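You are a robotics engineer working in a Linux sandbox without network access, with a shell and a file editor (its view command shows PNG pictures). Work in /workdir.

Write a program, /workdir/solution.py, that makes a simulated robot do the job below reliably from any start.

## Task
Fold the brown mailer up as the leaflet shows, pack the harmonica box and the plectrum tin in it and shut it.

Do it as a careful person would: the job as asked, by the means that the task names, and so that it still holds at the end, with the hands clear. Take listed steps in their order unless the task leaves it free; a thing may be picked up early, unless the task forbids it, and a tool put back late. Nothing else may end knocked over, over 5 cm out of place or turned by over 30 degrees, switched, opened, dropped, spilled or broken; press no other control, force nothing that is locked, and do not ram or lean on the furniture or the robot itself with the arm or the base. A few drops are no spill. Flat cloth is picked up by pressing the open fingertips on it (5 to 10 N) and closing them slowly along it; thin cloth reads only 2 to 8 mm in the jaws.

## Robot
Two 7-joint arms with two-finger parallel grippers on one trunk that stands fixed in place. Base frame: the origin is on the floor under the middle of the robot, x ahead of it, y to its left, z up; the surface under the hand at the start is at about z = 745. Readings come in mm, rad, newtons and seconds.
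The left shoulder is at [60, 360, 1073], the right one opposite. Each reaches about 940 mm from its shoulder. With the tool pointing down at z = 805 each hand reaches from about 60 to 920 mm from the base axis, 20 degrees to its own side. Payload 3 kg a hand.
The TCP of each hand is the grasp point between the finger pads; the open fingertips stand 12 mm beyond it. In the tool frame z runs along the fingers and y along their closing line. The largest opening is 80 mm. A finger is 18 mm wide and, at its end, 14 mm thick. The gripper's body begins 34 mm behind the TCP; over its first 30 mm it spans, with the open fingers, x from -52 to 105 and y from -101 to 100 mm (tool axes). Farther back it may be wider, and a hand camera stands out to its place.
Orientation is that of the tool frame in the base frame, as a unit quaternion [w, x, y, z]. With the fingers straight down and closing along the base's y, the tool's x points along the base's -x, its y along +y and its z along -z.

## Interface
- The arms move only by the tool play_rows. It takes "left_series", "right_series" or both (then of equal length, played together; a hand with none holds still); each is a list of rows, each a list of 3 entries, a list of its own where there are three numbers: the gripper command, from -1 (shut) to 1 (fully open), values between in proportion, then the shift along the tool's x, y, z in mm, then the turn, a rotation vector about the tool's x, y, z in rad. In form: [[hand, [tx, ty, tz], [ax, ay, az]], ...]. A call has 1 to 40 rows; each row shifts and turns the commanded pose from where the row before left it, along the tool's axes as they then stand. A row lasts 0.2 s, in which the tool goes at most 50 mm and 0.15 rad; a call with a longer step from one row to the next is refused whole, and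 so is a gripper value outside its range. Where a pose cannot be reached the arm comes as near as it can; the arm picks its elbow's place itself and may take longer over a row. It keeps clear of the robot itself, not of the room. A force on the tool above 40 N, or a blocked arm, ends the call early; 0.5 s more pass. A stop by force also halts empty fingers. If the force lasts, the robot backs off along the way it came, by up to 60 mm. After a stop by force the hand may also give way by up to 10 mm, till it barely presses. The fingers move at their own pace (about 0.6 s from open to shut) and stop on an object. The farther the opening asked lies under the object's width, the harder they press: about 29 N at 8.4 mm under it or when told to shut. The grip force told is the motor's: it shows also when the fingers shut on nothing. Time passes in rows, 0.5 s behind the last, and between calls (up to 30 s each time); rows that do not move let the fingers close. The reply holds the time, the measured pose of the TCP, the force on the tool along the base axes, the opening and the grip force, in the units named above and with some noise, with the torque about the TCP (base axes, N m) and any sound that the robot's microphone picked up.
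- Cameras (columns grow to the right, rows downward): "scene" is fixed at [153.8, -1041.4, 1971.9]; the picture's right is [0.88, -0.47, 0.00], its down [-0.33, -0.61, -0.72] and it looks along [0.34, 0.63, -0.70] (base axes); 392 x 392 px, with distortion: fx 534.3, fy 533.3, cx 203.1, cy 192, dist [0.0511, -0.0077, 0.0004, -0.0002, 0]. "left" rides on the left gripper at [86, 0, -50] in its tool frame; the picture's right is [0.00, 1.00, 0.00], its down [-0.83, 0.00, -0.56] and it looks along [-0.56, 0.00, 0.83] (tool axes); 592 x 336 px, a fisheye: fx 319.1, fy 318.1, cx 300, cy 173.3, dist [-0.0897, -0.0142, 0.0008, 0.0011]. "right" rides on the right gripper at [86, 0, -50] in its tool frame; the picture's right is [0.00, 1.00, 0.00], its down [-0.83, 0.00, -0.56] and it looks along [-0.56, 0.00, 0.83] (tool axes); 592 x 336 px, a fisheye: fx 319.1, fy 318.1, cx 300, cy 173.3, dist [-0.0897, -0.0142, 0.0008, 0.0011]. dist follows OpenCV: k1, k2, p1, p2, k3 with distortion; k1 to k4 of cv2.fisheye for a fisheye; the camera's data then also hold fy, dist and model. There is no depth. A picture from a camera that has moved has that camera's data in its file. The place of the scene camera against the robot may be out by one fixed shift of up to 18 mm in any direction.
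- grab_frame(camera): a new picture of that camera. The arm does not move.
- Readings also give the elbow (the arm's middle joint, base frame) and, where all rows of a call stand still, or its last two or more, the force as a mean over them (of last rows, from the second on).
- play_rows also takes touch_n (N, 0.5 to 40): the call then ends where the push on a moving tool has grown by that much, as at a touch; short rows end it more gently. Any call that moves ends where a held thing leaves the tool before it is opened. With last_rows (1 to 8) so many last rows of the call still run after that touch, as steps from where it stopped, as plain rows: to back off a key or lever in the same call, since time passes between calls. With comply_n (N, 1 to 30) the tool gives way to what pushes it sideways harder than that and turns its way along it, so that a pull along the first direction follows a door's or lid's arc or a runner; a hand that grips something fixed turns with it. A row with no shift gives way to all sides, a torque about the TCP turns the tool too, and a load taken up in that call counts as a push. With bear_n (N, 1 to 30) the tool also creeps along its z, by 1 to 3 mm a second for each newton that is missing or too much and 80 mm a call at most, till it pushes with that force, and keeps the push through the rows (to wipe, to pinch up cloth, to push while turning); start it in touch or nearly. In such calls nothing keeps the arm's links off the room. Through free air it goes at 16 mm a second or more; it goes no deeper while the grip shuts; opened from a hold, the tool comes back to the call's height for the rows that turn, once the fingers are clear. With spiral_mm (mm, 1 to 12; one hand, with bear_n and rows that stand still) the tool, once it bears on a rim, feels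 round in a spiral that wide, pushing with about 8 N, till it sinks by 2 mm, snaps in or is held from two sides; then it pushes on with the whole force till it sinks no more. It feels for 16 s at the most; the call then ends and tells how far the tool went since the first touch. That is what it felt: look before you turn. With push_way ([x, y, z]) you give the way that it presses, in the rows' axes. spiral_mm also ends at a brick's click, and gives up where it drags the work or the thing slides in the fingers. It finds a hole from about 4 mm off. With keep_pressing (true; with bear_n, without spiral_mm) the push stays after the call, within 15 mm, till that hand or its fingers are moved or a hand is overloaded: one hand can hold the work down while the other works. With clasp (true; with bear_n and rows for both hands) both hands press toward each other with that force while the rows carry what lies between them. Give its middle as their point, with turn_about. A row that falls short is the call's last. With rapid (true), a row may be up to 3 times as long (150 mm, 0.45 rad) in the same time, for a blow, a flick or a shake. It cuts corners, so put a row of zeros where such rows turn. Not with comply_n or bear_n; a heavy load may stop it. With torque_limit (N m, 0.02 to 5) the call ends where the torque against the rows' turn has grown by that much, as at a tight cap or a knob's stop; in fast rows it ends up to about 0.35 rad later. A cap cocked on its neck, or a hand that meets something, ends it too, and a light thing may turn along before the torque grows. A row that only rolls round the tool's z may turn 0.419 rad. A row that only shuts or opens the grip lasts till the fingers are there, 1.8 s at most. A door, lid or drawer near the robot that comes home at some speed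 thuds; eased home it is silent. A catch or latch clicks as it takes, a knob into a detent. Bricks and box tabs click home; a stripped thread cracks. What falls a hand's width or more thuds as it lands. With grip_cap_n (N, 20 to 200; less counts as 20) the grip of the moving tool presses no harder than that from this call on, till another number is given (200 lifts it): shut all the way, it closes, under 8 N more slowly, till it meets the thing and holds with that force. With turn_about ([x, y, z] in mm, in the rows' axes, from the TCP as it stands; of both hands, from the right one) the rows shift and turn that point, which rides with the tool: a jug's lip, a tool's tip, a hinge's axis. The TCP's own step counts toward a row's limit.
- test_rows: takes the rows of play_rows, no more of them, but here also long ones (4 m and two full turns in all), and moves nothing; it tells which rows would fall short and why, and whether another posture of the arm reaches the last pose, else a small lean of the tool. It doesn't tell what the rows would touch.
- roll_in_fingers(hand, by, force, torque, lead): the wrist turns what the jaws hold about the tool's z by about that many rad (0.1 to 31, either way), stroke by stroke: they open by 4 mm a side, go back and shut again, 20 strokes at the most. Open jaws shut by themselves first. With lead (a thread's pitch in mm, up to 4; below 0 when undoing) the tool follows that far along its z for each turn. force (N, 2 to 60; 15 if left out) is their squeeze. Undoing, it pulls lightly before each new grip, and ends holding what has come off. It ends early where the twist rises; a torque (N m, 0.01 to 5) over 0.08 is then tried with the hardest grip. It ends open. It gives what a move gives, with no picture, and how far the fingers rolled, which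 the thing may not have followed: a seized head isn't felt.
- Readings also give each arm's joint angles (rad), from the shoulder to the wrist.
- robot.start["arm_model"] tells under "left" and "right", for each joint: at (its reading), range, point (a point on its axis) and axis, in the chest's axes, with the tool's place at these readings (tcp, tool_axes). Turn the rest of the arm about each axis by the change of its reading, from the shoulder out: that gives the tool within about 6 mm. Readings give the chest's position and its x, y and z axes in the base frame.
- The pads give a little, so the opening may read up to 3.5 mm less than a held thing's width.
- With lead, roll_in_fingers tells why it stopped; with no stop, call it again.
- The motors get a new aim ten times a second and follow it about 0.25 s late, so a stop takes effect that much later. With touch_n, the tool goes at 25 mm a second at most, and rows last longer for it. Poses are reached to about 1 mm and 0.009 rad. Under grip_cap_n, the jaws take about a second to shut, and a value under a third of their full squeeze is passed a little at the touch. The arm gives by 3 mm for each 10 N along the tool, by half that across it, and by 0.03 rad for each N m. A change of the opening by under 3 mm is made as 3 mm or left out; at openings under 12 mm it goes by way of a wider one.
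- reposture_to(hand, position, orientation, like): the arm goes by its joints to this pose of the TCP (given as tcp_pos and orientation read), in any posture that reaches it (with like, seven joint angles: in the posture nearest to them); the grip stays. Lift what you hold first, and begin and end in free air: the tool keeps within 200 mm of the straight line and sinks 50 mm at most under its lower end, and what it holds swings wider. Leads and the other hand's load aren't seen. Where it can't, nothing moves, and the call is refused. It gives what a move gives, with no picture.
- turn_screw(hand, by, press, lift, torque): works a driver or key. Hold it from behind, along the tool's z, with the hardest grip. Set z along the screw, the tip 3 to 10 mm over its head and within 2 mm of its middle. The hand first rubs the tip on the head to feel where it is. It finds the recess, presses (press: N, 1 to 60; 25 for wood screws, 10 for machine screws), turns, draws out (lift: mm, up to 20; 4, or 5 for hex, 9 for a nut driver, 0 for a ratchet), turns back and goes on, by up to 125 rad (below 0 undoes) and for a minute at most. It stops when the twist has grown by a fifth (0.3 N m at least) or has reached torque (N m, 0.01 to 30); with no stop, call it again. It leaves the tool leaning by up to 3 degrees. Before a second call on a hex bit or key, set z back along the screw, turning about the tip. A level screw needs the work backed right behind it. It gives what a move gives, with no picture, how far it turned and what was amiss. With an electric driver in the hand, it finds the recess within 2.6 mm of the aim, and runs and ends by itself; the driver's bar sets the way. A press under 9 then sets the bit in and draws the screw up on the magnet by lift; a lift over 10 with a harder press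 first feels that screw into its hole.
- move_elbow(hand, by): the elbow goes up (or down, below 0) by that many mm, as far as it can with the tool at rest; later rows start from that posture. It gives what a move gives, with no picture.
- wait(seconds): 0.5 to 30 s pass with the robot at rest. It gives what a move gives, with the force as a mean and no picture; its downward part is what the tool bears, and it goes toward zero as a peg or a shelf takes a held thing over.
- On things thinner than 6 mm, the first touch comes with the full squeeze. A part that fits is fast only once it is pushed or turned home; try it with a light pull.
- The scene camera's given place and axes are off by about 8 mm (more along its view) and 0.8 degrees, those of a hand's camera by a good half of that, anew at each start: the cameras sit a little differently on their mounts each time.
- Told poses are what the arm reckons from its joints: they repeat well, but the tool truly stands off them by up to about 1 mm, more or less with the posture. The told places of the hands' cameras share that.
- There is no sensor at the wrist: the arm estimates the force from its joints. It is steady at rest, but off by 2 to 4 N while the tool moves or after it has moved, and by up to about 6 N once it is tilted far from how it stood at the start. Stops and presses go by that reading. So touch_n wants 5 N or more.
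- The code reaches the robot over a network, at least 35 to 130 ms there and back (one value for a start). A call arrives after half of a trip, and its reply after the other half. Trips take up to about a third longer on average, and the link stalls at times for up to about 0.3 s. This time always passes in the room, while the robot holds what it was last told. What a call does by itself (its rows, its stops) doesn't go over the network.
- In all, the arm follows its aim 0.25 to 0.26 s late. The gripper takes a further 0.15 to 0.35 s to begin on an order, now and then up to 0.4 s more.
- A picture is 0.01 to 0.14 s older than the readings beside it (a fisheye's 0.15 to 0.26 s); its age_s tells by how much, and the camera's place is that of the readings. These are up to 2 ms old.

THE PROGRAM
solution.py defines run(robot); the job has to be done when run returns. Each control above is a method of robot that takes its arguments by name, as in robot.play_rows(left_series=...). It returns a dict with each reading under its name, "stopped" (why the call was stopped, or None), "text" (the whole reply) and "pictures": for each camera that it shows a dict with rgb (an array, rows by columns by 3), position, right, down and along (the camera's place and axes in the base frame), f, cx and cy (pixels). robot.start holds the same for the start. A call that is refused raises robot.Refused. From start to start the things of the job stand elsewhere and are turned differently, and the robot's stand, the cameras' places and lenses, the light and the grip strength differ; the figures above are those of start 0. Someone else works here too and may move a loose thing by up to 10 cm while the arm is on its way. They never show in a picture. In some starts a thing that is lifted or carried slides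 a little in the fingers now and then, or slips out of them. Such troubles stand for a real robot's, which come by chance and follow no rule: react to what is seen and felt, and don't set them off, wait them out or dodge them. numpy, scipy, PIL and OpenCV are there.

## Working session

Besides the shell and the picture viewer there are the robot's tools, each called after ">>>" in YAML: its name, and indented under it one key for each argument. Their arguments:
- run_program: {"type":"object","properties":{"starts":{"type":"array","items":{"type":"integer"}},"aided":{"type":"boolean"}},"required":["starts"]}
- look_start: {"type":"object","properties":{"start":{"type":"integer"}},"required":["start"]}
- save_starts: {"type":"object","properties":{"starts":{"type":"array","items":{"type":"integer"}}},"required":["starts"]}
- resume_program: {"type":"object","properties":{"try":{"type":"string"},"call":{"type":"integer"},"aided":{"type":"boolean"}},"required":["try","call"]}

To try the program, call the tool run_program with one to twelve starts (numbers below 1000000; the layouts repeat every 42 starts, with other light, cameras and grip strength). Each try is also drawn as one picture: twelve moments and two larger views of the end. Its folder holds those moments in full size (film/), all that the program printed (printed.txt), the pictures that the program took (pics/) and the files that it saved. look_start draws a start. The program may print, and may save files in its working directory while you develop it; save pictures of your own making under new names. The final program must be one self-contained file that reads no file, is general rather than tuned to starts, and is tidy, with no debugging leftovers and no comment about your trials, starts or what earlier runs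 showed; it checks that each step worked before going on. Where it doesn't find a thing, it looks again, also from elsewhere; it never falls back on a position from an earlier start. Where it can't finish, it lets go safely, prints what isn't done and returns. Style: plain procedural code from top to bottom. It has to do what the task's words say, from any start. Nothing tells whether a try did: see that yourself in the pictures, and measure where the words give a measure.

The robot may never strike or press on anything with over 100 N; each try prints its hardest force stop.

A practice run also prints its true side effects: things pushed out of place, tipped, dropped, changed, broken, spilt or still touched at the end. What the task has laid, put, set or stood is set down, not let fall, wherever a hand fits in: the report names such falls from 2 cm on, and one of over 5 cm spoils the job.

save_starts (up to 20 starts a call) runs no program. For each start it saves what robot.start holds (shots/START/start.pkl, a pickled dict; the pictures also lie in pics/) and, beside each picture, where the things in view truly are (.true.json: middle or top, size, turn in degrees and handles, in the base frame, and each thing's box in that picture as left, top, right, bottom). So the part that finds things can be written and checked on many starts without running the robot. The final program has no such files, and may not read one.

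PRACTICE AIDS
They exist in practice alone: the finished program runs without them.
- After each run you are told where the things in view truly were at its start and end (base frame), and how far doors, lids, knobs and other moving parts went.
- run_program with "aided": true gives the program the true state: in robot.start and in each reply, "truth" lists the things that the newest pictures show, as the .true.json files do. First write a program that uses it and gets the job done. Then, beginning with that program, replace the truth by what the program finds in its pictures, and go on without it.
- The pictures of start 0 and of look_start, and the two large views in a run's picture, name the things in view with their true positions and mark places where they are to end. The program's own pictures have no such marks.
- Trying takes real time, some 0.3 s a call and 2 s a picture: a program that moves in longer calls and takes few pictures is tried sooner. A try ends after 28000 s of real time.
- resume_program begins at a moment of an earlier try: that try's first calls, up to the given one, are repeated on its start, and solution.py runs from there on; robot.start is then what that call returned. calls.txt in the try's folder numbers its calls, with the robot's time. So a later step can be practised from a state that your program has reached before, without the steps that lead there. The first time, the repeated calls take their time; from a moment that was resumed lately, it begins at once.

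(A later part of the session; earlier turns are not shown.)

```bash
cd /workdir && cat x/e.py && cat x/shim.py && cat mk
```

```text
def fold_side_walls():
    S.side = 1; d_adopt(126); set_frame(461.03, -25.31, -89.04)
    S.aimed = dict(right=astride_wall(82, 27, 18), left=front_hold(92, facing=94.5)); S.jaw = dict(right=18., left=0.); S.holding = True
    def go(tag, *path, **k):
        move(list(path), may_stop=True, **{'rest': 2, **k}); d_tab(tag + ' Fx%.0f F%.1f' % ((S.axes.T @ S.reading['right_wrist_force'])[0], D.T['front wall']['now']))
    go('open', astride_wall(80, 26, 34), speed=40)
    go('press', astride_wall(80, 15, 34), speed=10)
    go('drag', astride_wall(74, 13, 34), speed=10)
    go('up', astride_wall(75, 26, 34), speed=30)
    go('lean', astride_wall(84, 27, 28, 8), astride_wall(86, 26, 32, 15), speed=60)
    go('pinch', astride_wall(90, 25, 0, 15), speed=15, rest=4)
    go('23', astride_wall(84.8, 23, 7), speed=40, rest=3)
    go('17', astride_wall(84.8, 17, 7), speed=8)
    for lean in (2, 4, 6, 8):
        go('lean%d' % lean, astride_wall(84.8 + 0.21 * lean, 17 - lean / 2, 7, lean), speed=8)
    go('11', astride_wall(84.8, 11, 7), speed=8)
    raise RuntimeError('end')


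# ================================================================ DEV SHIM
import pickle, re, base64, zlib, traceback, time
np.set_printoptions(suppress=True, precision=1, linewidth=200)
D = SimpleNamespace(T={}, calls=0, views=[], old={}, states={}, rec=[], depth=0, fresh=set())
def print(*a):
    with open('log.txt', 'a') as f: f.write(' '.join(str(x) for x in a) + '\n')
LONG = {'front': 'front wall', 'back': 'back wall', 'lid': 'lid', 'tuck': 'tuck flap'}
SHORT = {'front': 'F', 'back': 'B', 'lid': 'L', 'tuck': 'T'}
for _s in HANDS:
    for _a, _b, _c in (('front ear', 'front ear', 'fe'), ('back ear', 'back ear', 'be'), ('wing', 'lid wing', 'w'), ('outer', 'outer wall', 'o'), ('top', 'wall top', 't'), ('inner', 'inner wall', 'i')):
        LONG[_s + ' ' + _a] = _s + ' ' + _b; SHORT[_s + ' ' + _a] = _s[0] + _c
def d_truth(r):
    for t in r.get('truth') or []: D.T[t['name'].replace('brown mailer ', '')] = t
    D.fresh = {t['name'].replace('brown mailer ', '') for t in r.get('truth') or []} or D.fresh
def d_state(name='brown mailer'):
    if name not in D.T: return None
    t = D.T[name]; s = dict(x=t['centre'][0], y=t['centre'][1], yaw=t['yaw'])
    if name == 'brown mailer':
        s.update({k: D.T[v]['now'] for k, v in LONG.items() if v in D.T}, tip=t['tilt'] if t['tilt'] > 8 else 0)
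        if s['tip']: s['x'], s['y'] = placed(s, (0, -56.5 * (1 - cos_sin(s['tip'])[0])))
    return s
def d_diff(s, t, per=360):
    if s is None or t is None: return 'None'
    e = rz(t['yaw'])[:2, :2].T @ [s['x'] - t['x'], s['y'] - t['y']]
    return '%.1f,%.1f,%.1f' % (*e, wrap(s['yaw'] - t['yaw'], per))
def d_status(tag):
    s = '%d %.0fs %s%s' % (D.calls, S.reading['time_s'], '  ' * D.depth, tag)
    for h in HANDS:
        F = S.axes.T @ S.reading[h + '_wrist_force']; e = S.axes.T @ (measured(h)['tcp'] - S.aimed[h]['tcp']); w = opening(h); bits = ''
        if np.linalg.norm(F) > 6: bits += ' F%d,%d,%d' % tuple(np.round(F))
        if np.linalg.norm(e) > 3: bits += ' e%d,%d,%d' % tuple(np.round(e))
        if abs(w - S.jaw[h]) > 1.5: bits += ' w%.1f' % w
        if bits: s += ' |' + h[0] + bits
    t = d_state()
    if t:
        ch = ['%s=%.0f' % (SHORT[k], t[k]) for k in SHORT if k in t and abs(t[k] - D.old.get(k, 0)) > 2.5]
        for k in SHORT:
            if k in t and abs(t[k] - D.old.get(k, 0)) > 2.5: D.old[k] = t[k]
        if ch: s += ' > ' + ' '.join(ch)
        m = D.T['brown mailer']; c = S.axes.T @ (np.array(m['centre']) - S.origin) - [0, 0, 1]; dy = wrap(m['yaw'] - S.yaw)
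        if hasattr(S, 'place') and (np.abs(c).max() > 2.5 or abs(dy) > 1.5 or m['tilt'] > 2): s += ' M%d,%d,%d y%d t%d' % (*np.round(c), dy, m['tilt'])
    return s
class DRobot:
    def __init__(s, robot): s.r = robot; s.start = robot.start; s.Refused = robot.Refused; d_truth(robot.start)
    def __getattr__(s, name):
        def call(**k):
            D.calls += 1; r = getattr(s.r, name)(**k); d_truth(r)
            if name != 'grab_frame':
                extra = [re.sub(r'out of reach, approached as far as the arm can|the arm would|\(1 is at the shoulder.*?\)|\(the readings are.*', '', l)[:110] for l in r['text'].split('\n') if l and not l.startswith(('left_', 'right_', 'chest', 'time_s', 'left joints', 'right joints', 'stops so far'))]
                if extra: print('   !! call', D.calls, extra)
            return r
        return call
def d_wrap(name, after=None, quiet=False):
    f = globals()[name]
    def g(*a, **k):
        D.depth += not quiet
        try: out = f(*a, **k)
        finally: D.depth -= not quiet
        if after: out = after(out, *a, **k)
        if not quiet: print(d_status(name + ('-' if S.side < 0 else '') + (' ' + a[0][:4] if a and isinstance(a[0], str) else '')))
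        return out
    globals()[name] = g
def d_shot(view, hand):
    D.views.append(dict(call=D.calls, hand=hand, pic={k: v for k, v in view.items() if k not in ('chroma', 'masks')}, truth=dict(D.T), fresh=set(D.fresh), belief=dict(getattr(S, 'mailer', {})), items=dict(S.items), mount=dict(S.mount), green=dict(S.green), side=S.side))
    return view
def d_track(ok, views, changed):
    t = d_state(); D.views[-1]['changed'] = changed; D.views[-1]['n'] = len(views)
    if t:
        off = ['%s %.0f/%.0f' % (SHORT.get(k, k), S.mailer.get(k, 0), t[k]) for k in list(SHORT) + ['tip'] if k in t and (k in changed or abs(S.mailer.get(k, 0) - t[k]) > 7) and (k == 'tip' or LONG[k] in D.fresh)]
        print('      seen', 'ok' if ok else 'LOST', '%.2f' % D.missed, d_diff(S.mailer, t), '; '.join(off))
        if USE_TRUTH:
            if not ok or max(abs(float(v)) for v in d_diff(S.mailer, t).split(',')) > 3.5: S.mailer.update(x=t['x'], y=t['y'], yaw=t['yaw'])
            S.mailer.update({k: v for k, v in t.items() if k in LONG and LONG[k] in D.fresh and abs(S.mailer.get(k, 0) - v) > 7}); return True
    else: print('      seen', ok, '%.2f' % D.missed, {SHORT.get(k, k): round(v) for k, v in S.mailer.items() if k in changed or k in ('x', 'y', 'yaw')})
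    return ok
def d_item(s, name, views, z=0):
    if len(views) == 1 or s is None: print('      item', name[:4], d_diff(s, d_state(name), 180), 'true', D.T.get(name, {}).get('centre'), D.T.get(name, {}).get('tilt'))
    return s
def d_blank(s, views):
    print('      blank', s and np.round(list(s.values())), d_diff(s, d_state())); return s
def d_move(ok, *a, **k):
    if VERBOSE and any(f.name in VERBOSE for f in traceback.extract_stack()[-5:]): print(d_status('.'))
    D.rec.append(dict(call=D.calls, T=dict(D.T), r={k: v for k, v in S.reading.items() if k.startswith(('left', 'right', 'time'))}))
    return ok
def d_tab(tag):
    h = worker(); m = D.T['brown mailer']; Q = rz(m['yaw']); p = measured(h); tip = Q.T @ (p['tcp'] + 12 * p['axes'][:, 2] - [*m['centre'][:2], 745])
    o, t, i = [D.T[h + ' ' + k]['now'] for k in ('outer wall', 'wall top', 'inner wall')]
    A = np.radians([o, o + t, o + t + i]); L = np.array([63.5, 6.5, 64.2])
    print('   %d %-12s' % (D.calls, tag), 'z %.1f Fz %.0f' % (tip[2], S.reading[h + '_wrist_force'][2]), 'w', opening(h), 'gf %.0f' % S.reading[h + '_gripper_force'], 'o %.0f t %.0f i %.0f tab %.1f,%.1f' % (o, t, i, 88 + L @ np.cos(A), 1.5 + L @ np.sin(A)), 'B %.0f' % D.T['back wall']['now'])
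_press_wall = press_wall
def press_wall(*stages):
    for st in stages:
        _press_wall(st)
        if D.T and st[0] < 22: d_tab(str(st))
def d_survey(out):
    print('      edge %.0f place' % S.edge, [int(v) for v in S.place.values()], d_diff(S.mailer, d_state())); return out
def d_push(out, start, end, corners):
    print('      push to', np.round(list(end.values())), corners); return out
def d_fit(out, *a):
    D.missed = out[1]; return out
d_wrap('fit', d_fit, True); d_wrap('shoot', d_shot, True); d_wrap('track', d_track, True); d_wrap('find_item', d_item, True); d_wrap('find_blank', d_blank, True); d_wrap('move', d_move, True)
_move = move
def move(work=None, hold=None, speed=200, rest=0, **k):
    if isinstance(work, list) and not hold and traceback.extract_stack()[-2].name in VERBOSE and len(work) > 5:
        return all([_move(work[i:i + 2], None, speed, 0, **k) for i in range(0, len(work), 2)])
    return _move(work, hold, speed, rest, **k)
d_wrap('survey', d_survey); d_wrap('push_blank', d_push, True)
for _n in ('pick park carry start_back_wall fold_front_wall fold_back_wall fold_back_ear fold_front_ear hold_flap hold_leaning_front hold_upright_front straighten_walls '
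           'raise_side_wall roll_inner_wall latch_inner_wall pinch_wing leave_wing let_go_of_front hold_top fold_tuck shut_lid back_off seek leave_card square_wings').split(): d_wrap(_n)
def run(robot):
    begin(DRobot(robot)); first = 0
    if RESUME:
        st = pickle.loads(zlib.decompress(base64.b64decode(RESUME))); first = st.pop('step'); D.calls = st.pop('calls'); D.T = {**st.pop('T'), **D.T}; vars(S).update(st)
    try:
        for i, (step, what) in enumerate(STEPS):
            if i < first: continue
            D.states[i] = dict({k: v for k, v in vars(S).items() if k not in ('robot', 'reading')}, step=i, calls=D.calls, T=dict(D.T)); D.states[i] = pickle.loads(pickle.dumps(D.states[i]))
            if i >= LAST: break
            print('#### step', i, step.__name__, 'from call', D.calls); globals()[step.__name__]()
        else:
            print('DONE')
            if D.T: S.robot.grab_frame(camera='scene'); D.old = {}; print(d_status('end'), [np.round(S.axes.T @ (np.array(D.T[k]['centre']) - S.origin)) for k in SIZES if k in D.T])
    except (RuntimeError, robot.Refused) as trouble:
        print(d_status('FAILED %s' % trouble)); print(' < '.join('%s:%d' % (f.name, f.lineno) for f in traceback.extract_tb(trouble.__traceback__)[::-1] if f.name != 'g'))
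    except Exception:
        print('CRASH', traceback.format_exc())
    finally:
        pickle.dump(D.views, open('views.pkl', 'wb')); pickle.dump(D.states, open('states.pkl', 'wb')); pickle.dump(D.rec, open('rec.pkl', 'wb'))
def d_adopt(call, frame=None, jaw=None):
    D.calls = call; S.aimed = {h: measured(h) for h in HANDS}; S.jaw = {h: opening(h) for h in HANDS}; S.jaw.update(jaw or {})
    S.robot.grab_frame(camera='scene'); S.mailer = d_state(); set_frame(*(frame or (S.mailer['x'], S.mailer['y'], S.mailer['yaw'])))
    for k in SIZES: S.items[k] = d_state(k) or S.items[k]
def d_rel(tag, panel='front wall', h='right'):
    S.robot.grab_frame(camera=h); m = measured(h); t = D.T[panel]
    print(d_status(tag), 'w%.1f' % opening(h), m['axes'].T @ (np.array(t['centre']) - m['tcp']), t['now'])
#!/usr/bin/env python3
"""mk [final] [truth] [last=N] [resume=RUN:STEP] [verbose=f,g] [extra=file]: build solution.py"""
import sys,glob,pickle,base64,zlib,ast
o=dict((a.split('=')+[1])[:2] for a in sys.argv[1:])
src=''.join(open(f).read() for f in sorted(glob.glob('/workdir/p/[0-9]_*.py')))
if 'final' not in o:
    res=None
    if 'resume' in o:
        r,s=o['resume'].split(':'); d=glob.glob('/workdir/runs/*%s*'%r)[-1]; st=pickle.load(open(d+'/states.pkl','rb'))[int(s)]
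        print('resume',d.split('/')[-1],'call',st['calls']); res=base64.b64encode(zlib.compress(pickle.dumps(st)))
    src+='\nUSE_TRUTH=%r; LAST=%d; VERBOSE=%r; RESUME=%r\n'%('truth' in o,int(o.get('last',99)),str(o.get('verbose','')).split(',') if 'verbose' in o else [],res)
    if 'extra' in o: src+=open(o['extra']).read()
    src+=open('/workdir/x/shim.py').read()
ast.parse(src); open('/workdir/solution.py','w').write(src)
```

```bash
cd /workdir && cat p/5_pack.py
```

```text
# ---------------------------------------------------------------- packing and shutting

def look_inside(name):
    """Where an item lies in the box, as X, Y and its turn against the X axis, or None."""
    for place, axes in (((45, 0, 200), aim(0, -12)), ((-20, -30, 210), aim(-35, -15)), ((110, 10, 180), aim(10))):
        move(at(place, axes, jaw=80), rest=2)
        state = find_item(name, [shoot(worker())], 3)
        if state:
            S.items[name] = state
            x, y = local(state["x"], state["y"])
            return (x, y, wrap((state["yaw"] - S.yaw) * S.side, 180)) if abs(x) < 80 and abs(y) < 55 else None
    return None


def put_in(name, grip_height, way_down):
    """Fetch an item and let it go low in the box, until a look shows it there."""
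    for _ in range(4):
        if local(S.items[name]["x"], S.items[name]["y"])[0] < 0:
            change_sides()
        spot = parking_spot(name, zones(S.mailer), S.side) if cramped(name) else None
        move(at((200, 60, 230), aim(-40)))
        if spot:
            park(name, spot)
        pick(name, grip_height)
        azimuth = wrap((S.items[name]["yaw"] - S.yaw) * S.side + 80, 180) - 80
        if carry([by(worker(), (0, 0, 40)), at((210, 20, 60), aim(azimuth / 2)), at((190, 0, 95), aim(0)),
                  at((0, 0, 95), aim(0))]) and carry(way_down(), 40):
            release(5)
            move([at((0, 0, 75), aim(0), speed=80), at((0, 0, 120), aim(0))])
        else:
            move(by(worker(), (0, 0, 60)))
        place = look_inside(name)
        if place:
            return place
    raise RuntimeError("the %s does not get into the box" % name)


def pack_tin():
    """Set the tin in the middle, the only place where the hand fits, and push it to the back wall."""
    place = put_in(TIN, 8, lambda: [at((0, 1, 60), aim(0), speed=100), at((0, 1, 22), aim(0))])
    axes, finger = aim(0, 0, -7), (0, -40 - FINGER, 12)
    for _ in range(3):
        x, y, turn = place
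        if y > 23 and abs(turn) < 12:
            return
        x = np.clip(x, -30, 30)
        move([at((x, -35, 75), axes, finger, 80), at((x, -35, 30), axes, finger, speed=100),
              at((x, -35, 17), axes, finger, speed=40)], rest=1)
        move(at((x, 3, 15), axes, finger), speed=40, rest=1)
        move([at((x, -8, 18), axes, finger, speed=60), at((x, -8, 100), axes, finger)])
        place = look_inside(TIN) or place
    raise RuntimeError("the tin leaves no room for the harmonica box")


def pack_harmonica():
    axes = aim(0, 0, -8)
    put_in(HARMONICA, 13, lambda: [at((0, -12, 60), axes, speed=100), at((0, -14, 42), axes), at((0, -16.5, 31.5), axes)])


def on_lid(lid, tuck, lean, gap=0, speed=None):
    """Waypoint with the front finger on the tuck flap and, once the lid tips forward, the other on the lid."""
    c, s = cos_sin(lid)
    crease, top = np.array([0, 56.5 - 109.5 * s, 65 + 109.5 * c]), np.array([0, c, s])
    c, s = cos_sin(lid + tuck)
    along, outward, axes = np.array([0, -s, c]), np.array([0, c, s]), aim(0, 0, -lean)
    tilt = abs(axes[:, 1] @ outward) * FINGER / 2
    place = crease + 42 * along - axes[:, 1] * FINGER / 2 + outward * (1.5 + gap + tilt)
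    jaw = np.interp(lid, [-25, 5], [20, 80]) if lid < 25 else min(80, (2.5 - top @ (place - crease)) / cos_sin(lid + lean)[0])
    return at(place, axes, (0, jaw / 2, 12), jaw, speed)


def shut_lid():
    """Swing the lid over with the tuck flap bent in, so that it slips behind the front wall, and press it home."""
    start = min(lid_angle(), 30) - 4
    stand_by(worker())
    behind = on_lid(start, 52, -5, 14)
    above = dict(behind, tcp=behind["tcp"] + [0, 0, 50])
    move([at((150, 80, 240), aim(-20)), above, behind])
    move([on_lid(*entry) for entry in ((-55, 52, -5), (-40, 58, 3), (-25, 62, 10), (-10, 66, 15), (5, 70, 18),
                                       (18, 76, 15), (30, 84, 10), (40, 94, 0), (48, 105, -8), (54, 112, -12),
                                       (60, 113, -15), (66, 111, -15)) if entry[0] > start], speed=80, rest=1)
    jaw = S.jaw[worker()]
    reach = (120.5 - jaw * cos_sin(15)[0]) / cos_sin(70)[1]

    def pressing(lid, further=0, speed=25):
        c, s = cos_sin(lid)
        place = (0, 56.5 - (reach + further) * s + 1.5 * c, 65 + (reach + further) * c + 1.5 * s)
        return at(place, aim(0, 0, 15), (0, -jaw / 2, 12), speed=speed)

    move([pressing(68, 3, 30), pressing(75, speed=40), pressing(83), pressing(90), pressing(92)], rest=2)
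    move([pressing(88, speed=10), pressing(80, speed=20), by(worker(), (0, -5, 70)), at((200, -10, 200), aim(-30))])
    S.mailer["tuck"] = 88


# ---------------------------------------------------------------- the job

def fold_end_walls():
    lay_out()
    fold(start_back_wall, "back", 22, 10, {"tip": (0, 30)})
    S.mailer["tip"] = 0
    fold(fold_front_wall, "front", 61, 45, {"tip": (0, 30)})
    if not S.holding:
        hold_flap()
    S.mailer["tip"] = 0
    fold(fold_back_wall, "back", 72, 55)


def fold_ears():
    for side in (1, -1):
        if side != S.side:
            S.side = side
            hold_flap()
            lift_off_flap()
        fold(fold_back_ear, near("back ear"), 85, 35, {"back": (45, 90)})
        fold(fold_front_ear, near("front ear"), 85, 30, {"front": (35, 80)})


def fold_side_walls():
    S.side = 1
    hold_leaning_front()
    lift_off_flap()
    straighten_walls()
    S.mailer.update(front=91, back=84)
    look({"back": (55, 95)})
    fold_side_wall()
    S.side = -1
    hold_upright_front()
    let_go_of_front()
    fold_side_wall()


def fold_lid_flaps():
    """While one hand folds a wing, the other holds the box by its front wall or by the pinched lid."""
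    pinch_wing()
    S.side = 1
    let_go_of_front()
    pinch_wing()
    S.side = -1
    leave_wing()
    S.side = 1
    hold_top()
    leave_wing()
    look({hand + " wing": (0, 115) for hand in HANDS})
    for hand in HANDS:
        if angle_of(hand + " wing") < 70:
            if hand != worker():
                change_sides()
            fold(fold_wing, near("wing"), 92, 70)
    fold(fold_tuck, "lid", -54, 35)
    square_wings()


def shut():
    look({"lid": (-80, 0)})
    fold(shut_lid, "lid", 90, 84, {"lid": (-75, 95), "tuck": (50, 90)})
    S.side = -S.side
    lift_off_top()
    S.holding = False


def let_go():
    """Set down what is carried and take both hands up and clear."""
    put_down()
    S.holding = False
    back_off()


STEPS = ((survey, "finding the things"), (fold_end_walls, "folding the front and back walls up"),
         (fold_ears, "folding the ears in"), (fold_side_walls, "folding the side walls"),
         (fold_lid_flaps, "folding the lid's flaps"), (pack_tin, "packing the plectrum tin"),
         (pack_harmonica, "packing the harmonica box"), (shut, "shutting the mailer"))


def run(robot):
    begin(robot)
    for done, (step, _) in enumerate(STEPS):
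        try:
            step()
        except (RuntimeError, robot.Refused) as trouble:
            print("Stopped: %s. Not done: %s." % (trouble, "; ".join(what for _, what in STEPS[done:])))
            let_go()
            return
    print("The mailer is folded, packed and shut.")
```

```bash
cd /workdir && cat p/1_base.py
```

```text
"""Fold the brown mailer, pack the harmonica box and the plectrum tin in it, and shut it.

Lengths are in mm and angles in degrees. Moves are given in the mailer's frame: the origin lies on
the table under the middle of its floor, X points to its right wall, Y to its lid and Z up. Each
step is written for the right side, where the right hand is the worker and the left the holder;
S.side = -1 mirrors it. A step that fails raises RuntimeError.
"""
import re
from types import SimpleNamespace

import cv2
import numpy as np
from scipy.spatial.transform import Rotation

TABLE = 745.0
HANDS = ("left", "right")
ROW_TIME = 0.2
STIFFNESS = 2.7                                     # N for each mm that a hand is aimed into a thing
GRIP = 22                                           # N; no grip is harder than that
ELBOW_UP = [0.1, 0.15, 0.1, 2.0, 0.0, 1.0, 0.2]     # the usual posture of an arm
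ELBOW_OUT = [-0.8, 0.8, 1.0, 2.3, -0.8, 0.8, 0.7]   # one that keeps the two wrists apart
ELBOW_IN = [-1.4, -0.9, 1.5, 2.4, 1.0, 1.1, -0.5]   # one that lets the hand lean outward near the trunk
FINGERTIPS = (0, 0, 12)                             # points of the tool frame
TCP = (0, 0, 0)
FINGER = 13.2                                       # thickness of a fingertip

S = SimpleNamespace()                               # what is known of the robot and the things


# ---------------------------------------------------------------- geometry

def cos_sin(degrees):
    return np.cos(np.radians(degrees)), np.sin(np.radians(degrees))


def wrap(degrees, period=360):
    return (degrees + period / 2) % period - period / 2


def spin(axis, degrees):
    """Rotation matrix about a unit vector."""
    x, y, z = axis
    cross = np.array([[0, -z, y], [z, 0, -x], [-y, x, 0]], float)
    c, s = cos_sin(degrees)
    return np.eye(3) + s * cross + (1 - c) * cross @ cross


def rx(degrees):
    return spin((1, 0, 0), degrees)


def ry(degrees):
    return spin((0, 1, 0), degrees)


def rz(degrees):
    return spin((0, 0, 1), degrees)


def aim(azimuth, pitch=0, roll=0):
    """Tool axes with the fingers down and the camera toward the azimuth.

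    Pitch leans the hand's body toward the camera, roll along the closing line.
    """
    return rz(azimuth) @ np.diag([1.0, -1, -1]) @ ry(-pitch) @ rx(roll)


DOWN = aim(-90)             # fingers down, closing along X, camera toward the robot


def set_frame(x, y, yaw):
    S.origin, S.yaw, S.axes = np.array([x, y, TABLE]), yaw, rz(yaw)


def local(x, y):
    """A place on the table in the frame of the present step."""
    return (S.axes.T @ (np.array([x, y, TABLE]) - S.origin))[:2] * [S.side, 1]


# ---------------------------------------------------------------- moving the hands

def worker():
    return "right" if S.side > 0 else "left"


def holder():
    return "left" if S.side > 0 else "right"


def at(place, axes, point=FINGERTIPS, jaw=None, speed=None):
    """Waypoint that brings a point of the tool to a place; the jaws open to `jaw` on the way."""
    mirror = np.diag([S.side, 1, 1])
    tcp = S.origin + S.axes @ mirror @ (np.array(place, float) - axes @ point)
    return dict(tcp=tcp, axes=S.axes @ mirror @ axes @ np.diag([1, S.side, 1]), jaw=jaw, speed=speed)


def by(hand, shift=(0, 0, 0), jaw=None, speed=None):
    """Waypoint at a shift from where the hand is aimed now."""
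    now = S.aimed[hand]
    tcp = now["tcp"] + S.axes @ (np.array(shift, float) * [S.side, 1, 1])
    return dict(tcp=tcp, axes=now["axes"], jaw=jaw, speed=speed)


def mirrored(point):
    """The same waypoint for the other hand, on the mailer's other side."""
    mirror = S.axes @ np.diag([-1, 1, 1]) @ S.axes.T
    return dict(point, tcp=S.origin + mirror @ (point["tcp"] - S.origin),
                axes=mirror @ point["axes"] @ np.diag([1, -1, 1]))


def measured(hand):
    axes = Rotation.from_quat(np.roll(S.reading[hand + "_orientation"], -1)).as_matrix()
    return dict(tcp=np.array(S.reading[hand + "_tcp_pos"], float), axes=axes)


def opening(hand):
    return S.reading[hand + "_grip_width"]


def load(hand):
    """How hard the hand presses down."""
    return S.reading[hand + "_wrist_force"][2]


def note(reply):
    S.reading = reply
    S.clicks += str(reply.get("heard")).count("click")


def count_rows(hand, path, speed):
    """How many rows each leg of a path takes."""
    counts, last = [], S.aimed[hand]
    for point in path:
        stride = (point["speed"] or speed) * ROW_TIME
        shift = np.linalg.norm(point["tcp"] - last["tcp"])
        turn = Rotation.from_matrix(last["axes"].T @ point["axes"]).magnitude()
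        counts.append(max(1, int(np.ceil(max(shift / stride, turn / min(0.14, stride / 150)) - 1e-6))))
        last = point
    return counts


def poses_along(hand, path, counts):
    """The pose and the opening at the end of each row."""
    poses, last, jaw = [], S.aimed[hand], S.jaw[hand]
    for point, count in zip(path, counts):
        jaw = jaw if point["jaw"] is None else float(point["jaw"])
        turn = Rotation.from_matrix(last["axes"].T @ point["axes"]).as_rotvec()
        for part in np.arange(1, count + 1) / count:
            poses.append(dict(tcp=last["tcp"] + part * (point["tcp"] - last["tcp"]), jaw=jaw, speed=None,
                              axes=last["axes"] @ Rotation.from_rotvec(turn * part).as_matrix()))
        last = point
    return poses


def plan(paths, speed, rest):
    """Equally many poses for each hand. Paths with equally many waypoints keep in step."""
    counts = {hand: count_rows(hand, path, speed) for hand, path in paths.items()}
    if len(counts) == 2 and len(counts["left"]) == len(counts["right"]):
        counts = dict.fromkeys(HANDS, np.maximum(counts["left"], counts["right"]))
    poses = {hand: poses_along(hand, path, counts[hand]) for hand, path in paths.items()}
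    total = max(map(len, poses.values()), default=0) + rest
    return {hand: row + row[-1:] * (total - len(row)) for hand, row in poses.items()}


def rows_through(hand, poses):
    return [[pose["jaw"] / 40 - 1, (last["axes"].T @ (pose["tcp"] - last["tcp"])).tolist(),
             Rotation.from_matrix(last["axes"].T @ pose["axes"]).as_rotvec().tolist()]
            for last, pose in zip([S.aimed[hand], *poses], poses)]


def play(poses, **options):
    """Play the poses of one or both hands and strike off those reached. Returns why they were cut short, or None."""
    while any(poses.values()):
        series = {hand + "_series": rows_through(hand, poses[hand][:40]) for hand in poses}
        note(S.robot.play_rows(**series, grip_cap_n=GRIP, **options))
        stop = S.reading["stopped"]
        short = [text for key, text in S.reading.items() if "out of reach" in key]
        rows = re.findall(r"\d+", stop or " ".join(short))
        for hand in poses:
            done = min(int(rows[0]) if rows else 40, 40, len(poses[hand]))
            S.aimed[hand] = poses[hand][done - 1]
            S.jaw[hand] = S.aimed[hand]["jaw"]
            del poses[hand][:done - bool(stop)]
        if stop:
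            S.aimed = {hand: measured(hand) for hand in HANDS}
            return stop
        # A call ends with the first row that falls short; one that nearly gets there is good enough.
        if short and any(np.linalg.norm(measured(hand)["tcp"] - S.aimed[hand]["tcp"]) > 15 for hand in poses):
            return "a place is out of reach"
    return None


def move(work=None, hold=None, speed=200, rest=0, may_stop=False, **options):
    """Take the worker and the holder along their waypoints, then stand still for `rest` rows.

    After a jolt that stops them they go on gently, unless a stop is allowed for.
    Returns whether the end was reached.
    """
    poses = plan({hand: [path] if isinstance(path, dict) else path
                  for hand, path in ((worker(), work), (holder(), hold)) if path}, speed, rest)
    held = {holder(): [dict(S.aimed[holder()], jaw=None, speed=8)]} if S.holding and not hold else {}
    for tries_left in (2, 1, 0):
        trouble = play(poses, **options)
        if not trouble:
            return True
        play(plan(held, 8, 1))                          # a stop also lets the holder's press off
        if may_stop:
            return False
        if not tries_left or play(plan({hand: poses[hand][:1] for hand in poses}, 12, 1)):
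            break
    raise RuntimeError("a move was cut short: %s" % trouble)


def move_hand(hand, path, **options):
    return move(**{"work" if hand == worker() else "hold": path}, **options)


def settle(hand):
    """With the hand at rest in free air, drop any offset between its aim and its place."""
    now, aimed = measured(hand), S.aimed[hand]
    if np.linalg.norm(now["tcp"] - aimed["tcp"]) > 1.5:
        aimed["tcp"] = now["tcp"]
    if Rotation.from_matrix(now["axes"].T @ aimed["axes"]).magnitude() > 0.02:
        aimed["axes"] = now["axes"]


def reposture(hand, point, posture):
    """Go to a waypoint in free air and arrive in about that posture."""
    orientation = np.roll(Rotation.from_matrix(point["axes"]).as_quat(), 1)
    try:
        note(S.robot.reposture_to(hand=hand, position=point["tcp"].tolist(),
                                  orientation=orientation.tolist(), like=posture))
        S.aimed[hand] = dict(tcp=point["tcp"], axes=point["axes"])
    except S.robot.Refused:
        move_hand(hand, point, rest=2)
    settle(hand)


def stand_by(hand, posture=ELBOW_UP):
    """Bring a free hand beside the mailer, in the posture that the next step needs."""
    reposture(hand, at((270 if hand == worker() else -270, 0, 180), DOWN), posture)


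def leave_card(away):
    """Let go of a panel and draw the fingers off it by a shift.

    Thin card can cling to a finger and come along. Then it is put back and let go again.
    """
    there = by(worker(), speed=40)
    for _ in range(4):
        move(by(worker(), jaw=24), rest=4, may_stop=True)
        move(by(worker(), away), speed=60, may_stop=True)
        move(by(worker(), jaw=0), rest=4, may_stop=True)
        if opening(worker()) < 1.5:
            return
        move(there, rest=1, may_stop=True)
    raise RuntimeError("the card clings to a finger")


def bear_down(force):
    """Lower the holder from 7 mm above the card until it presses on it with the force, and stay."""
    hand = holder()
    free = load(hand)
    move(hold=by(hand, (0, 0, -7 - 0.6 * force / STIFFNESS)), speed=10, rest=2)
    for _ in range(3):
        missing = force - (load(hand) - free)
        if abs(missing) < 2.5:
            return
        move(hold=by(hand, (0, 0, -np.clip(missing / STIFFNESS, -3, 3))), speed=8, rest=2)
    if abs(force - (load(hand) - free)) > 6:
        raise RuntimeError("the holding hand does not bear on the mailer")


def begin(robot):
    S.robot, S.reading, S.clicks, S.side = robot, robot.start, 0, 1
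    S.aimed = {hand: measured(hand) for hand in HANDS}
    S.jaw = dict.fromkeys(HANDS, 80.0)
    S.green, S.mount = {}, dict.fromkeys(HANDS, np.zeros(6))
    S.items, S.carried, S.holding = {}, None, False
    set_frame(500, 0, -90)
```

```bash
cd /workdir && ls runs | tail -20; for d in runs/060_* runs/061_*; do echo $d; cat $d/log.txt | cut -c1-170 | tail -40; done
```

```text
058_start427
058_start428
058_start429
058_start431
058_start459
058_start461
059_start421
059_start423
059_start430
059_start432
059_start433
059_start434
059_start435
059_start436
059_start437
059_start438
059_start459
059_start461
060_start461
061_start461
runs/060_start461
#### step 3 fold_side_walls from call 105
{'x': 462.0, 'y': -28.0, 'yaw': -89.0, 'front': 91.3, 'back': 90.5, 'lid': 0.5, 'tuck': 1.3, 'left front ear': 79.3, 'left back ear': 90.4, 'left wing': 0.0, 'left outer'
offset [-0.8 -2.   0.1] [-2.6 -0.8  2.5]
   128 open         z 26.3 Fz 1 w 33.8 gf 1 o 88 t 68 i 88 tab 56.7,9.4 B 90
         128 297s  |l F-2,-1,6 e-3,-1,2 w3.0 > F=91 B=90 lfe=79 lbe=90 rfe=89 rbe=89 ro=88 rt=68 ri=88 F 91.3
   129 press        z 21.5 Fz 18 w 33.8 gf 0 o 88 t 77 i 81 tab 58.2,7.6 B 90
         129 299s  |l e-3,-1,1 w3.0 |r F3,-5,18 e-1,-2,7 > rt=77 ri=81 F 91.3
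   130 drag2        z 21.5 Fz 19 w 33.8 gf 0 o 88 t 77 i 81 tab 57.9,7.6 B 90
         130 300s  |l e-3,-1,1 w3.0 |r F8,-5,19 e1,-2,7 F 91.3
   131 drag4        z 20.1 Fz 15 w 33.8 gf 0 o 90 t 90 i 66 tab 55.1,6.2 B 90
         131 301s  |l e-3,-1,1 w3.0 |r F4,-1,15 e-1,-2,5 > rt=90 ri=66 F 91.2
   132 drag6        z 20.0 Fz 15 w 33.8 gf 0 o 90 t 90 i 65 tab 54.5,6.4 B 90
         132 302s  |l e-3,-1,1 w3.0 |r F9,-3,15 e1,-2,5 F 91.2
   133 up           z 26.1 Fz -1 w 33.8 gf 0 o 89 t 82 i 71 tab 51.9,10.0 B 90
         133 304s  |l e-3,-1,2 w3.0 > rt=82 ri=71 F 91.2
   134 lean         z 26.1 Fz -1 w 32.0 gf 0 o 89 t 81 i 87 tab 68.2,3.6 B 90
         134 306s  |l F0,2,7 e-3,-1,3 w3.0 > ri=87 F 91.2
   135 pinch        z 25.9 Fz 3 w 13.2 gf 21 o 90 t 69 i 111 tab 81.9,3.2 B 90
         135 307s  |l F4,1,6 e-2,0,3 w3.0 |r w13.2 > rt=69 ri=111 F 91.3
   136 23           z 24.1 Fz 4 w 9.2 gf 11 o 90 t 66 i 114 tab 81.9,3.4 B 90
         136 310s  |l F-1,0,6 e-3,0,2 w3.0 |r w9.2 F 91.4
   137 19           z 23.3 Fz 13 w 9.2 gf 10 o 90 t 67 i 113 tab 82.0,3.3 B 90
         137 312s  |l e-3,-1,2 w3.0 |r F4,-5,13 e0,-2,4 w9.2 F 91.3
   138 17           z 22.7 Fz 15 w 9.2 gf 11 o 90 t 68 i 112 tab 81.9,3.3 B 90
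         138 313s  |l e-3,-1,2 w3.0 |r F4,-4,15 e0,-2,6 w9.2 F 91.3
   139 15           z 22.5 Fz 19 w 9.2 gf 10 o 90 t 68 i 112 tab 82.0,3.2 B 90
         139 314s  |l e-3,-1,2 w3.0 |r F5,-3,19 e0,-2,8 w9.2 F 91.3
   140 13           z 22.4 Fz 24 w 9.2 gf 10 o 90 t 69 i 111 tab 81.9,3.1 B 90
         140 316s  |l e-3,-1,2 w3.0 |r F6,-5,24 e0,-2,9 w9.2 F 91.3
   141 11           z 22.4 Fz 30 w 9.2 gf 10 o 90 t 70 i 110 tab 81.9,3.1 B 90
         141 317s  |l e-3,-1,2 w3.0 |r F7,-6,30 e0,-2,11 w9.2 F 91.3
141 317s FAILED end |l e-3,-1,2 w3.0 |r F7,-6,30 e0,-2,11 w9.2
fold_side_walls:1550 < run:1671
runs/061_start461
#### step 3 fold_side_walls from call 105
   128 open Fx0 F91.3 z 26.3 Fz 1 w 33.8 gf 0 o 88 t 68 i 88 tab 56.4,9.6 B 90
   129 press Fx2 F91.3 z 21.7 Fz 19 w 33.8 gf 0 o 88 t 77 i 81 tab 58.0,7.7 B 90
   130 drag Fx10 F91.2 z 20.2 Fz 20 w 33.8 gf 0 o 90 t 91 i 64 tab 54.8,6.2 B 91
   131 up Fx-1 F91.2 z 25.8 Fz -0 w 33.8 gf 0 o 89 t 81 i 71 tab 52.1,9.7 B 91
   132 lean Fx-1 F91.2 z 26.2 Fz 0 w 32.0 gf 0 o 89 t 81 i 87 tab 67.9,3.7 B 91
   133 pinch Fx-2 F91.3 z 26.0 Fz 2 w 13.5 gf 21 o 90 t 69 i 111 tab 81.9,3.2 B 90
   134 23 Fx3 F91.3 z 24.2 Fz 3 w 9.2 gf 11 o 90 t 67 i 113 tab 81.9,3.3 B 90
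   135 17 Fx3 F91.3 z 22.8 Fz 15 w 9.2 gf 12 o 90 t 68 i 112 tab 82.0,3.2 B 90
   136 lean2 Fx5 F91.3 z 22.5 Fz 19 w 9.5 gf 12 o 90 t 69 i 111 tab 82.0,3.1 B 90
   137 lean4 Fx8 F91.3 z 22.5 Fz 21 w 9.8 gf 13 o 90 t 70 i 110 tab 81.9,3.0 B 90
   !! call 138 ['heard: click, click']
   138 lean6 Fx5 F91.2 z 21.4 Fz 21 w 10.5 gf 15 o 90 t 81 i 100 tab 82.0,1.8 B 90
   139 lean8 Fx5 F91.2 z 21.2 Fz 24 w 11.0 gf 17 o 90 t 83 i 98 tab 82.0,1.6 B 90
   140 11 Fx5 F91.2 z 21.0 Fz 26 w 9.5 gf 12 o 90 t 83 i 98 tab 82.0,1.7 B 90
140 321s FAILED end |l w3.0 |r F5,-5,26 e3,0,10 w9.5 > F=91 B=90 lfe=79 lbe=89 rfe=90 rbe=88 ro=90 rt=83 ri=98
fold_side_walls:1547 < run:1668
```

```bash
cd /workdir && cat runs/059_start421/log.txt | cut -c1-170 | sed -n 1,200p
```

```text
#### step 0 survey from call 0
      blank [ 514.   21. -100.] 2.2,1.0,0.0
      edge 329 place [479, 0, -90] 0.5,-0.3,0.0
6 6s survey M-23,13,0 y-10 t0
#### step 1 fold_end_walls from call 6
      item plec 0.2,0.3,0.1 true [613.0, -250.0, 754.0] 0
12 18s   pick plec |r w50.2 M-23,13,0 y-10 t0
13 20s   carry |r w50.2 M-23,13,0 y-10 t0
   !! call 14 ['stopped in row 4 (right hand): the force on the tool changed by as much as was asked; the commanded pose now l']
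16 25s park plec M-23,13,0 y-10 t0
      blank [ 513.   23. -100.] 0.1,-0.3,0.1
      push to [407.   0. -90.] (1, 1)
      blank [406.  -1. -90.] 0.7,0.4,0.3
41 76s start_back_wall > B=23
      seen ok 0.04 0.4,-0.2,0.1 tip -1/0
57 112s   hold_flap |l F-1,-1,16 e0,1,6 |r w3.0 > F=64
60 117s   leave_card |l F-1,-1,16 e0,1,6
61 120s fold_front_wall |l F-1,-1,16 e0,1,6
      seen ok 0.03 1.6,-1.3,0.3 F 62/62; tip -1/0
67 137s fold_back_wall |l F-2,-1,16 e0,1,6 > B=64
      seen ok 0.02 0.3,-0.9,0.3 B 64/64
#### step 2 fold_ears from call 69
73 157s fold_back_ear |l F0,0,14 e1,1,6 > B=49 rbe=88
      seen ok 0.03 1.9,-0.8,0.3 B 48/50; rbe 85/88
79 171s fold_front_ear |l F1,0,16 e0,1,6 > F=55 rfe=77 M-2,3,1 y0 t0
      seen ok 0.03 2.2,-1.3,0.7 F 55/55; rfe 85/77
84 184s hold_flap- |l F1,1,15 e0,1,6 |r F1,-6,18 e0,0,6
89 205s fold_back_ear- |r F2,-6,19 e0,0,6 > lbe=88
      seen ok 0.04 -0.9,-0.6,0.8 B 52/52
95 220s fold_front_ear- |r F2,-3,17 e0,1,6 > lfe=79 M1,3,1 y0 t0
      seen ok 0.04 -0.7,0.2,0.3 F 52/53; lfe 85/79
#### step 3 fold_side_walls from call 97
101 236s hold_leaning_front |l w3.0 |r F1,-2,17 e0,1,6 > F=81 B=52
106 252s straighten_walls |l F-2,3,5 w3.0 > F=92 B=91
      seen ok 0.04 1.0,0.7,0.1 B 92/91
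113 267s raise_side_wall |l F1,2,6 w3.0 > rfe=89 ro=85 rt=6 ri=6
118 275s roll_inner_wall |l F3,1,7 e1,0,3 w3.0 > ro=89 rt=74 ri=96
   124 (11, 7)      z 22.7 Fz 32 w 9.7 gf 8 o 90 t 71 i 108 tab 81.2,2.9 B 82
   126 (16, 14.5)   z 22.0 Fz 16 w 14.9 gf 0 o 90 t 79 i 100 tab 80.7,2.0 B 83
   !! call 127 ['heard: click, click']
   127 (16, 0)      z 21.8 Fz 16 w 9.5 gf 21 o 90 t 81 i 100 tab 82.0,1.8 B 87
   128 (11, 0)      z 21.8 Fz 29 w 9.5 gf 21 o 90 t 81 i 100 tab 81.9,1.8 B 87
   130 (12, 14.5)   z 20.8 Fz 24 w 14.3 gf 0 o 90 t 89 i 92 tab 82.0,0.9 B 88
132 304s latch_inner_wall |l w3.0 > B=88 rt=88 ri=92
      seen ok 0.09 -2.6,-1.1,0.5 
137 316s hold_upright_front- |l w3.0 |r w3.0 M3,1,1 y0 t0
140 322s   leave_card- |r w3.0
141 325s let_go_of_front- |r w3.0
146 334s raise_side_wall- |r w3.0 > lfe=89 lo=84 lt=7 li=6 M3,0,1 y0 t0
151 342s roll_inner_wall- |l F7,0,2 w21.6 |r w3.0 > lo=89 lt=97 li=65
   !! call 155 ['heard: click, click']
   156 (11, 7)      z 20.3 Fz 23 w 9.5 gf 9 o 90 t 85 i 95 tab 82.0,1.4 B 89
   158 (16, 14.5)   z 20.5 Fz 10 w 14.6 gf 0 o 90 t 85 i 94 tab 80.7,1.3 B 89
   159 (12, 14.5)   z 20.0 Fz 19 w 14.6 gf 0 o 90 t 89 i 91 tab 82.0,0.8 B 89
161 363s latch_inner_wall- |r w3.0 > lt=88 li=91 M3,0,1 y0 t0
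      seen ok 0.12 -0.4,-2.1,0.5 
#### step 4 fold_lid_flaps from call 163
168 381s pinch_wing- |l F-3,5,1 w5.4 |r F3,-4,4 w3.0 > lw=172
171 386s   leave_card |l w4.9 > B=91 M4,1,1 y2 t0
172 390s let_go_of_front |l w4.9 M4,1,1 y3 t0
177 404s pinch_wing |l w4.9 |r w6.5 > rw=172 M6,-2,3 y0 t2
179 408s leave_wing- |r F-2,-1,6 w5.4 > lw=104 M3,2,3 y-2 t2
183 421s hold_top |l F-1,1,17 e1,1,5 |r w5.4 M2,2,3 y-3 t2
185 426s leave_wing |l F0,1,16 e1,1,5 > rw=104 M2,3,1 y-2 t0
      seen ok 0.11 -1.3,-1.7,0.3 lw 89/103; rw 90/104
194 446s   leave_card |l F-2,2,12 e0,1,4 > L=-55 T=53
195 448s fold_tuck |l F-3,2,12 e0,1,4
      seen ok 0.08 -1.0,-0.9,0.8 L -54/-55; lw 89/103
201 460s square_wings |l F-4,1,11 e0,1,4 > lw=91 rw=93
#### step 5 pack_tin from call 201
      item plec 2.3,0.5,0.1 true [647.0, -288.0, 754.0] 0
207 469s pick plec |l F-3,0,12 e0,1,4 |r w50.5
208 473s carry |l F-3,1,12 e0,1,4 |r w50.5
209 476s carry |l F-2,1,13 e0,1,4 |r w50.5
      item plec -1.3,1.3,-0.1 true [483.0, -5.0, 757.0] 0
      item plec 0.2,2.2,-0.2 true [513.0, -5.0, 758.0] 0
#### step 6 pack_harmonica from call 218
222 500s hold_top- |l F-3,1,13 e0,1,4 |r F0,-1,22 e-1,1,6 > rw=104
      item harm -0.4,0.2,0.0 true [676.0, 212.0, 756.0] 0
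229 517s pick- harm |l w32.9 |r F1,-3,22 e-1,2,6
230 524s carry- |l w32.9 |r F0,-4,22 e-1,2,6
231 526s carry- |l w32.9 |r F1,-2,21 e-1,1,6
      item harm -1.9,-0.5,0.8 true [465.0, -4.0, 759.0] 0
#### step 7 shut from call 235
      seen ok 0.09 0.4,-0.8,-0.2 L -54/-57
242 552s shut_lid- |r F1,-2,22 e0,2,6 > L=90 T=90 lw=103
      seen ok 0.10 1.2,-0.5,0.1 L 90/90; T 90/90; lw 93/103
DONE
246 559s end > F=89 B=91 L=90 T=90 lfe=90 lbe=90 lw=103 lo=90 lt=88 li=91 rfe=90 rbe=90 rw=103 ro=90 rt=88 ri=92 [array([-1., 30., 12.]), array([ -1., -17.,  14.])]
```

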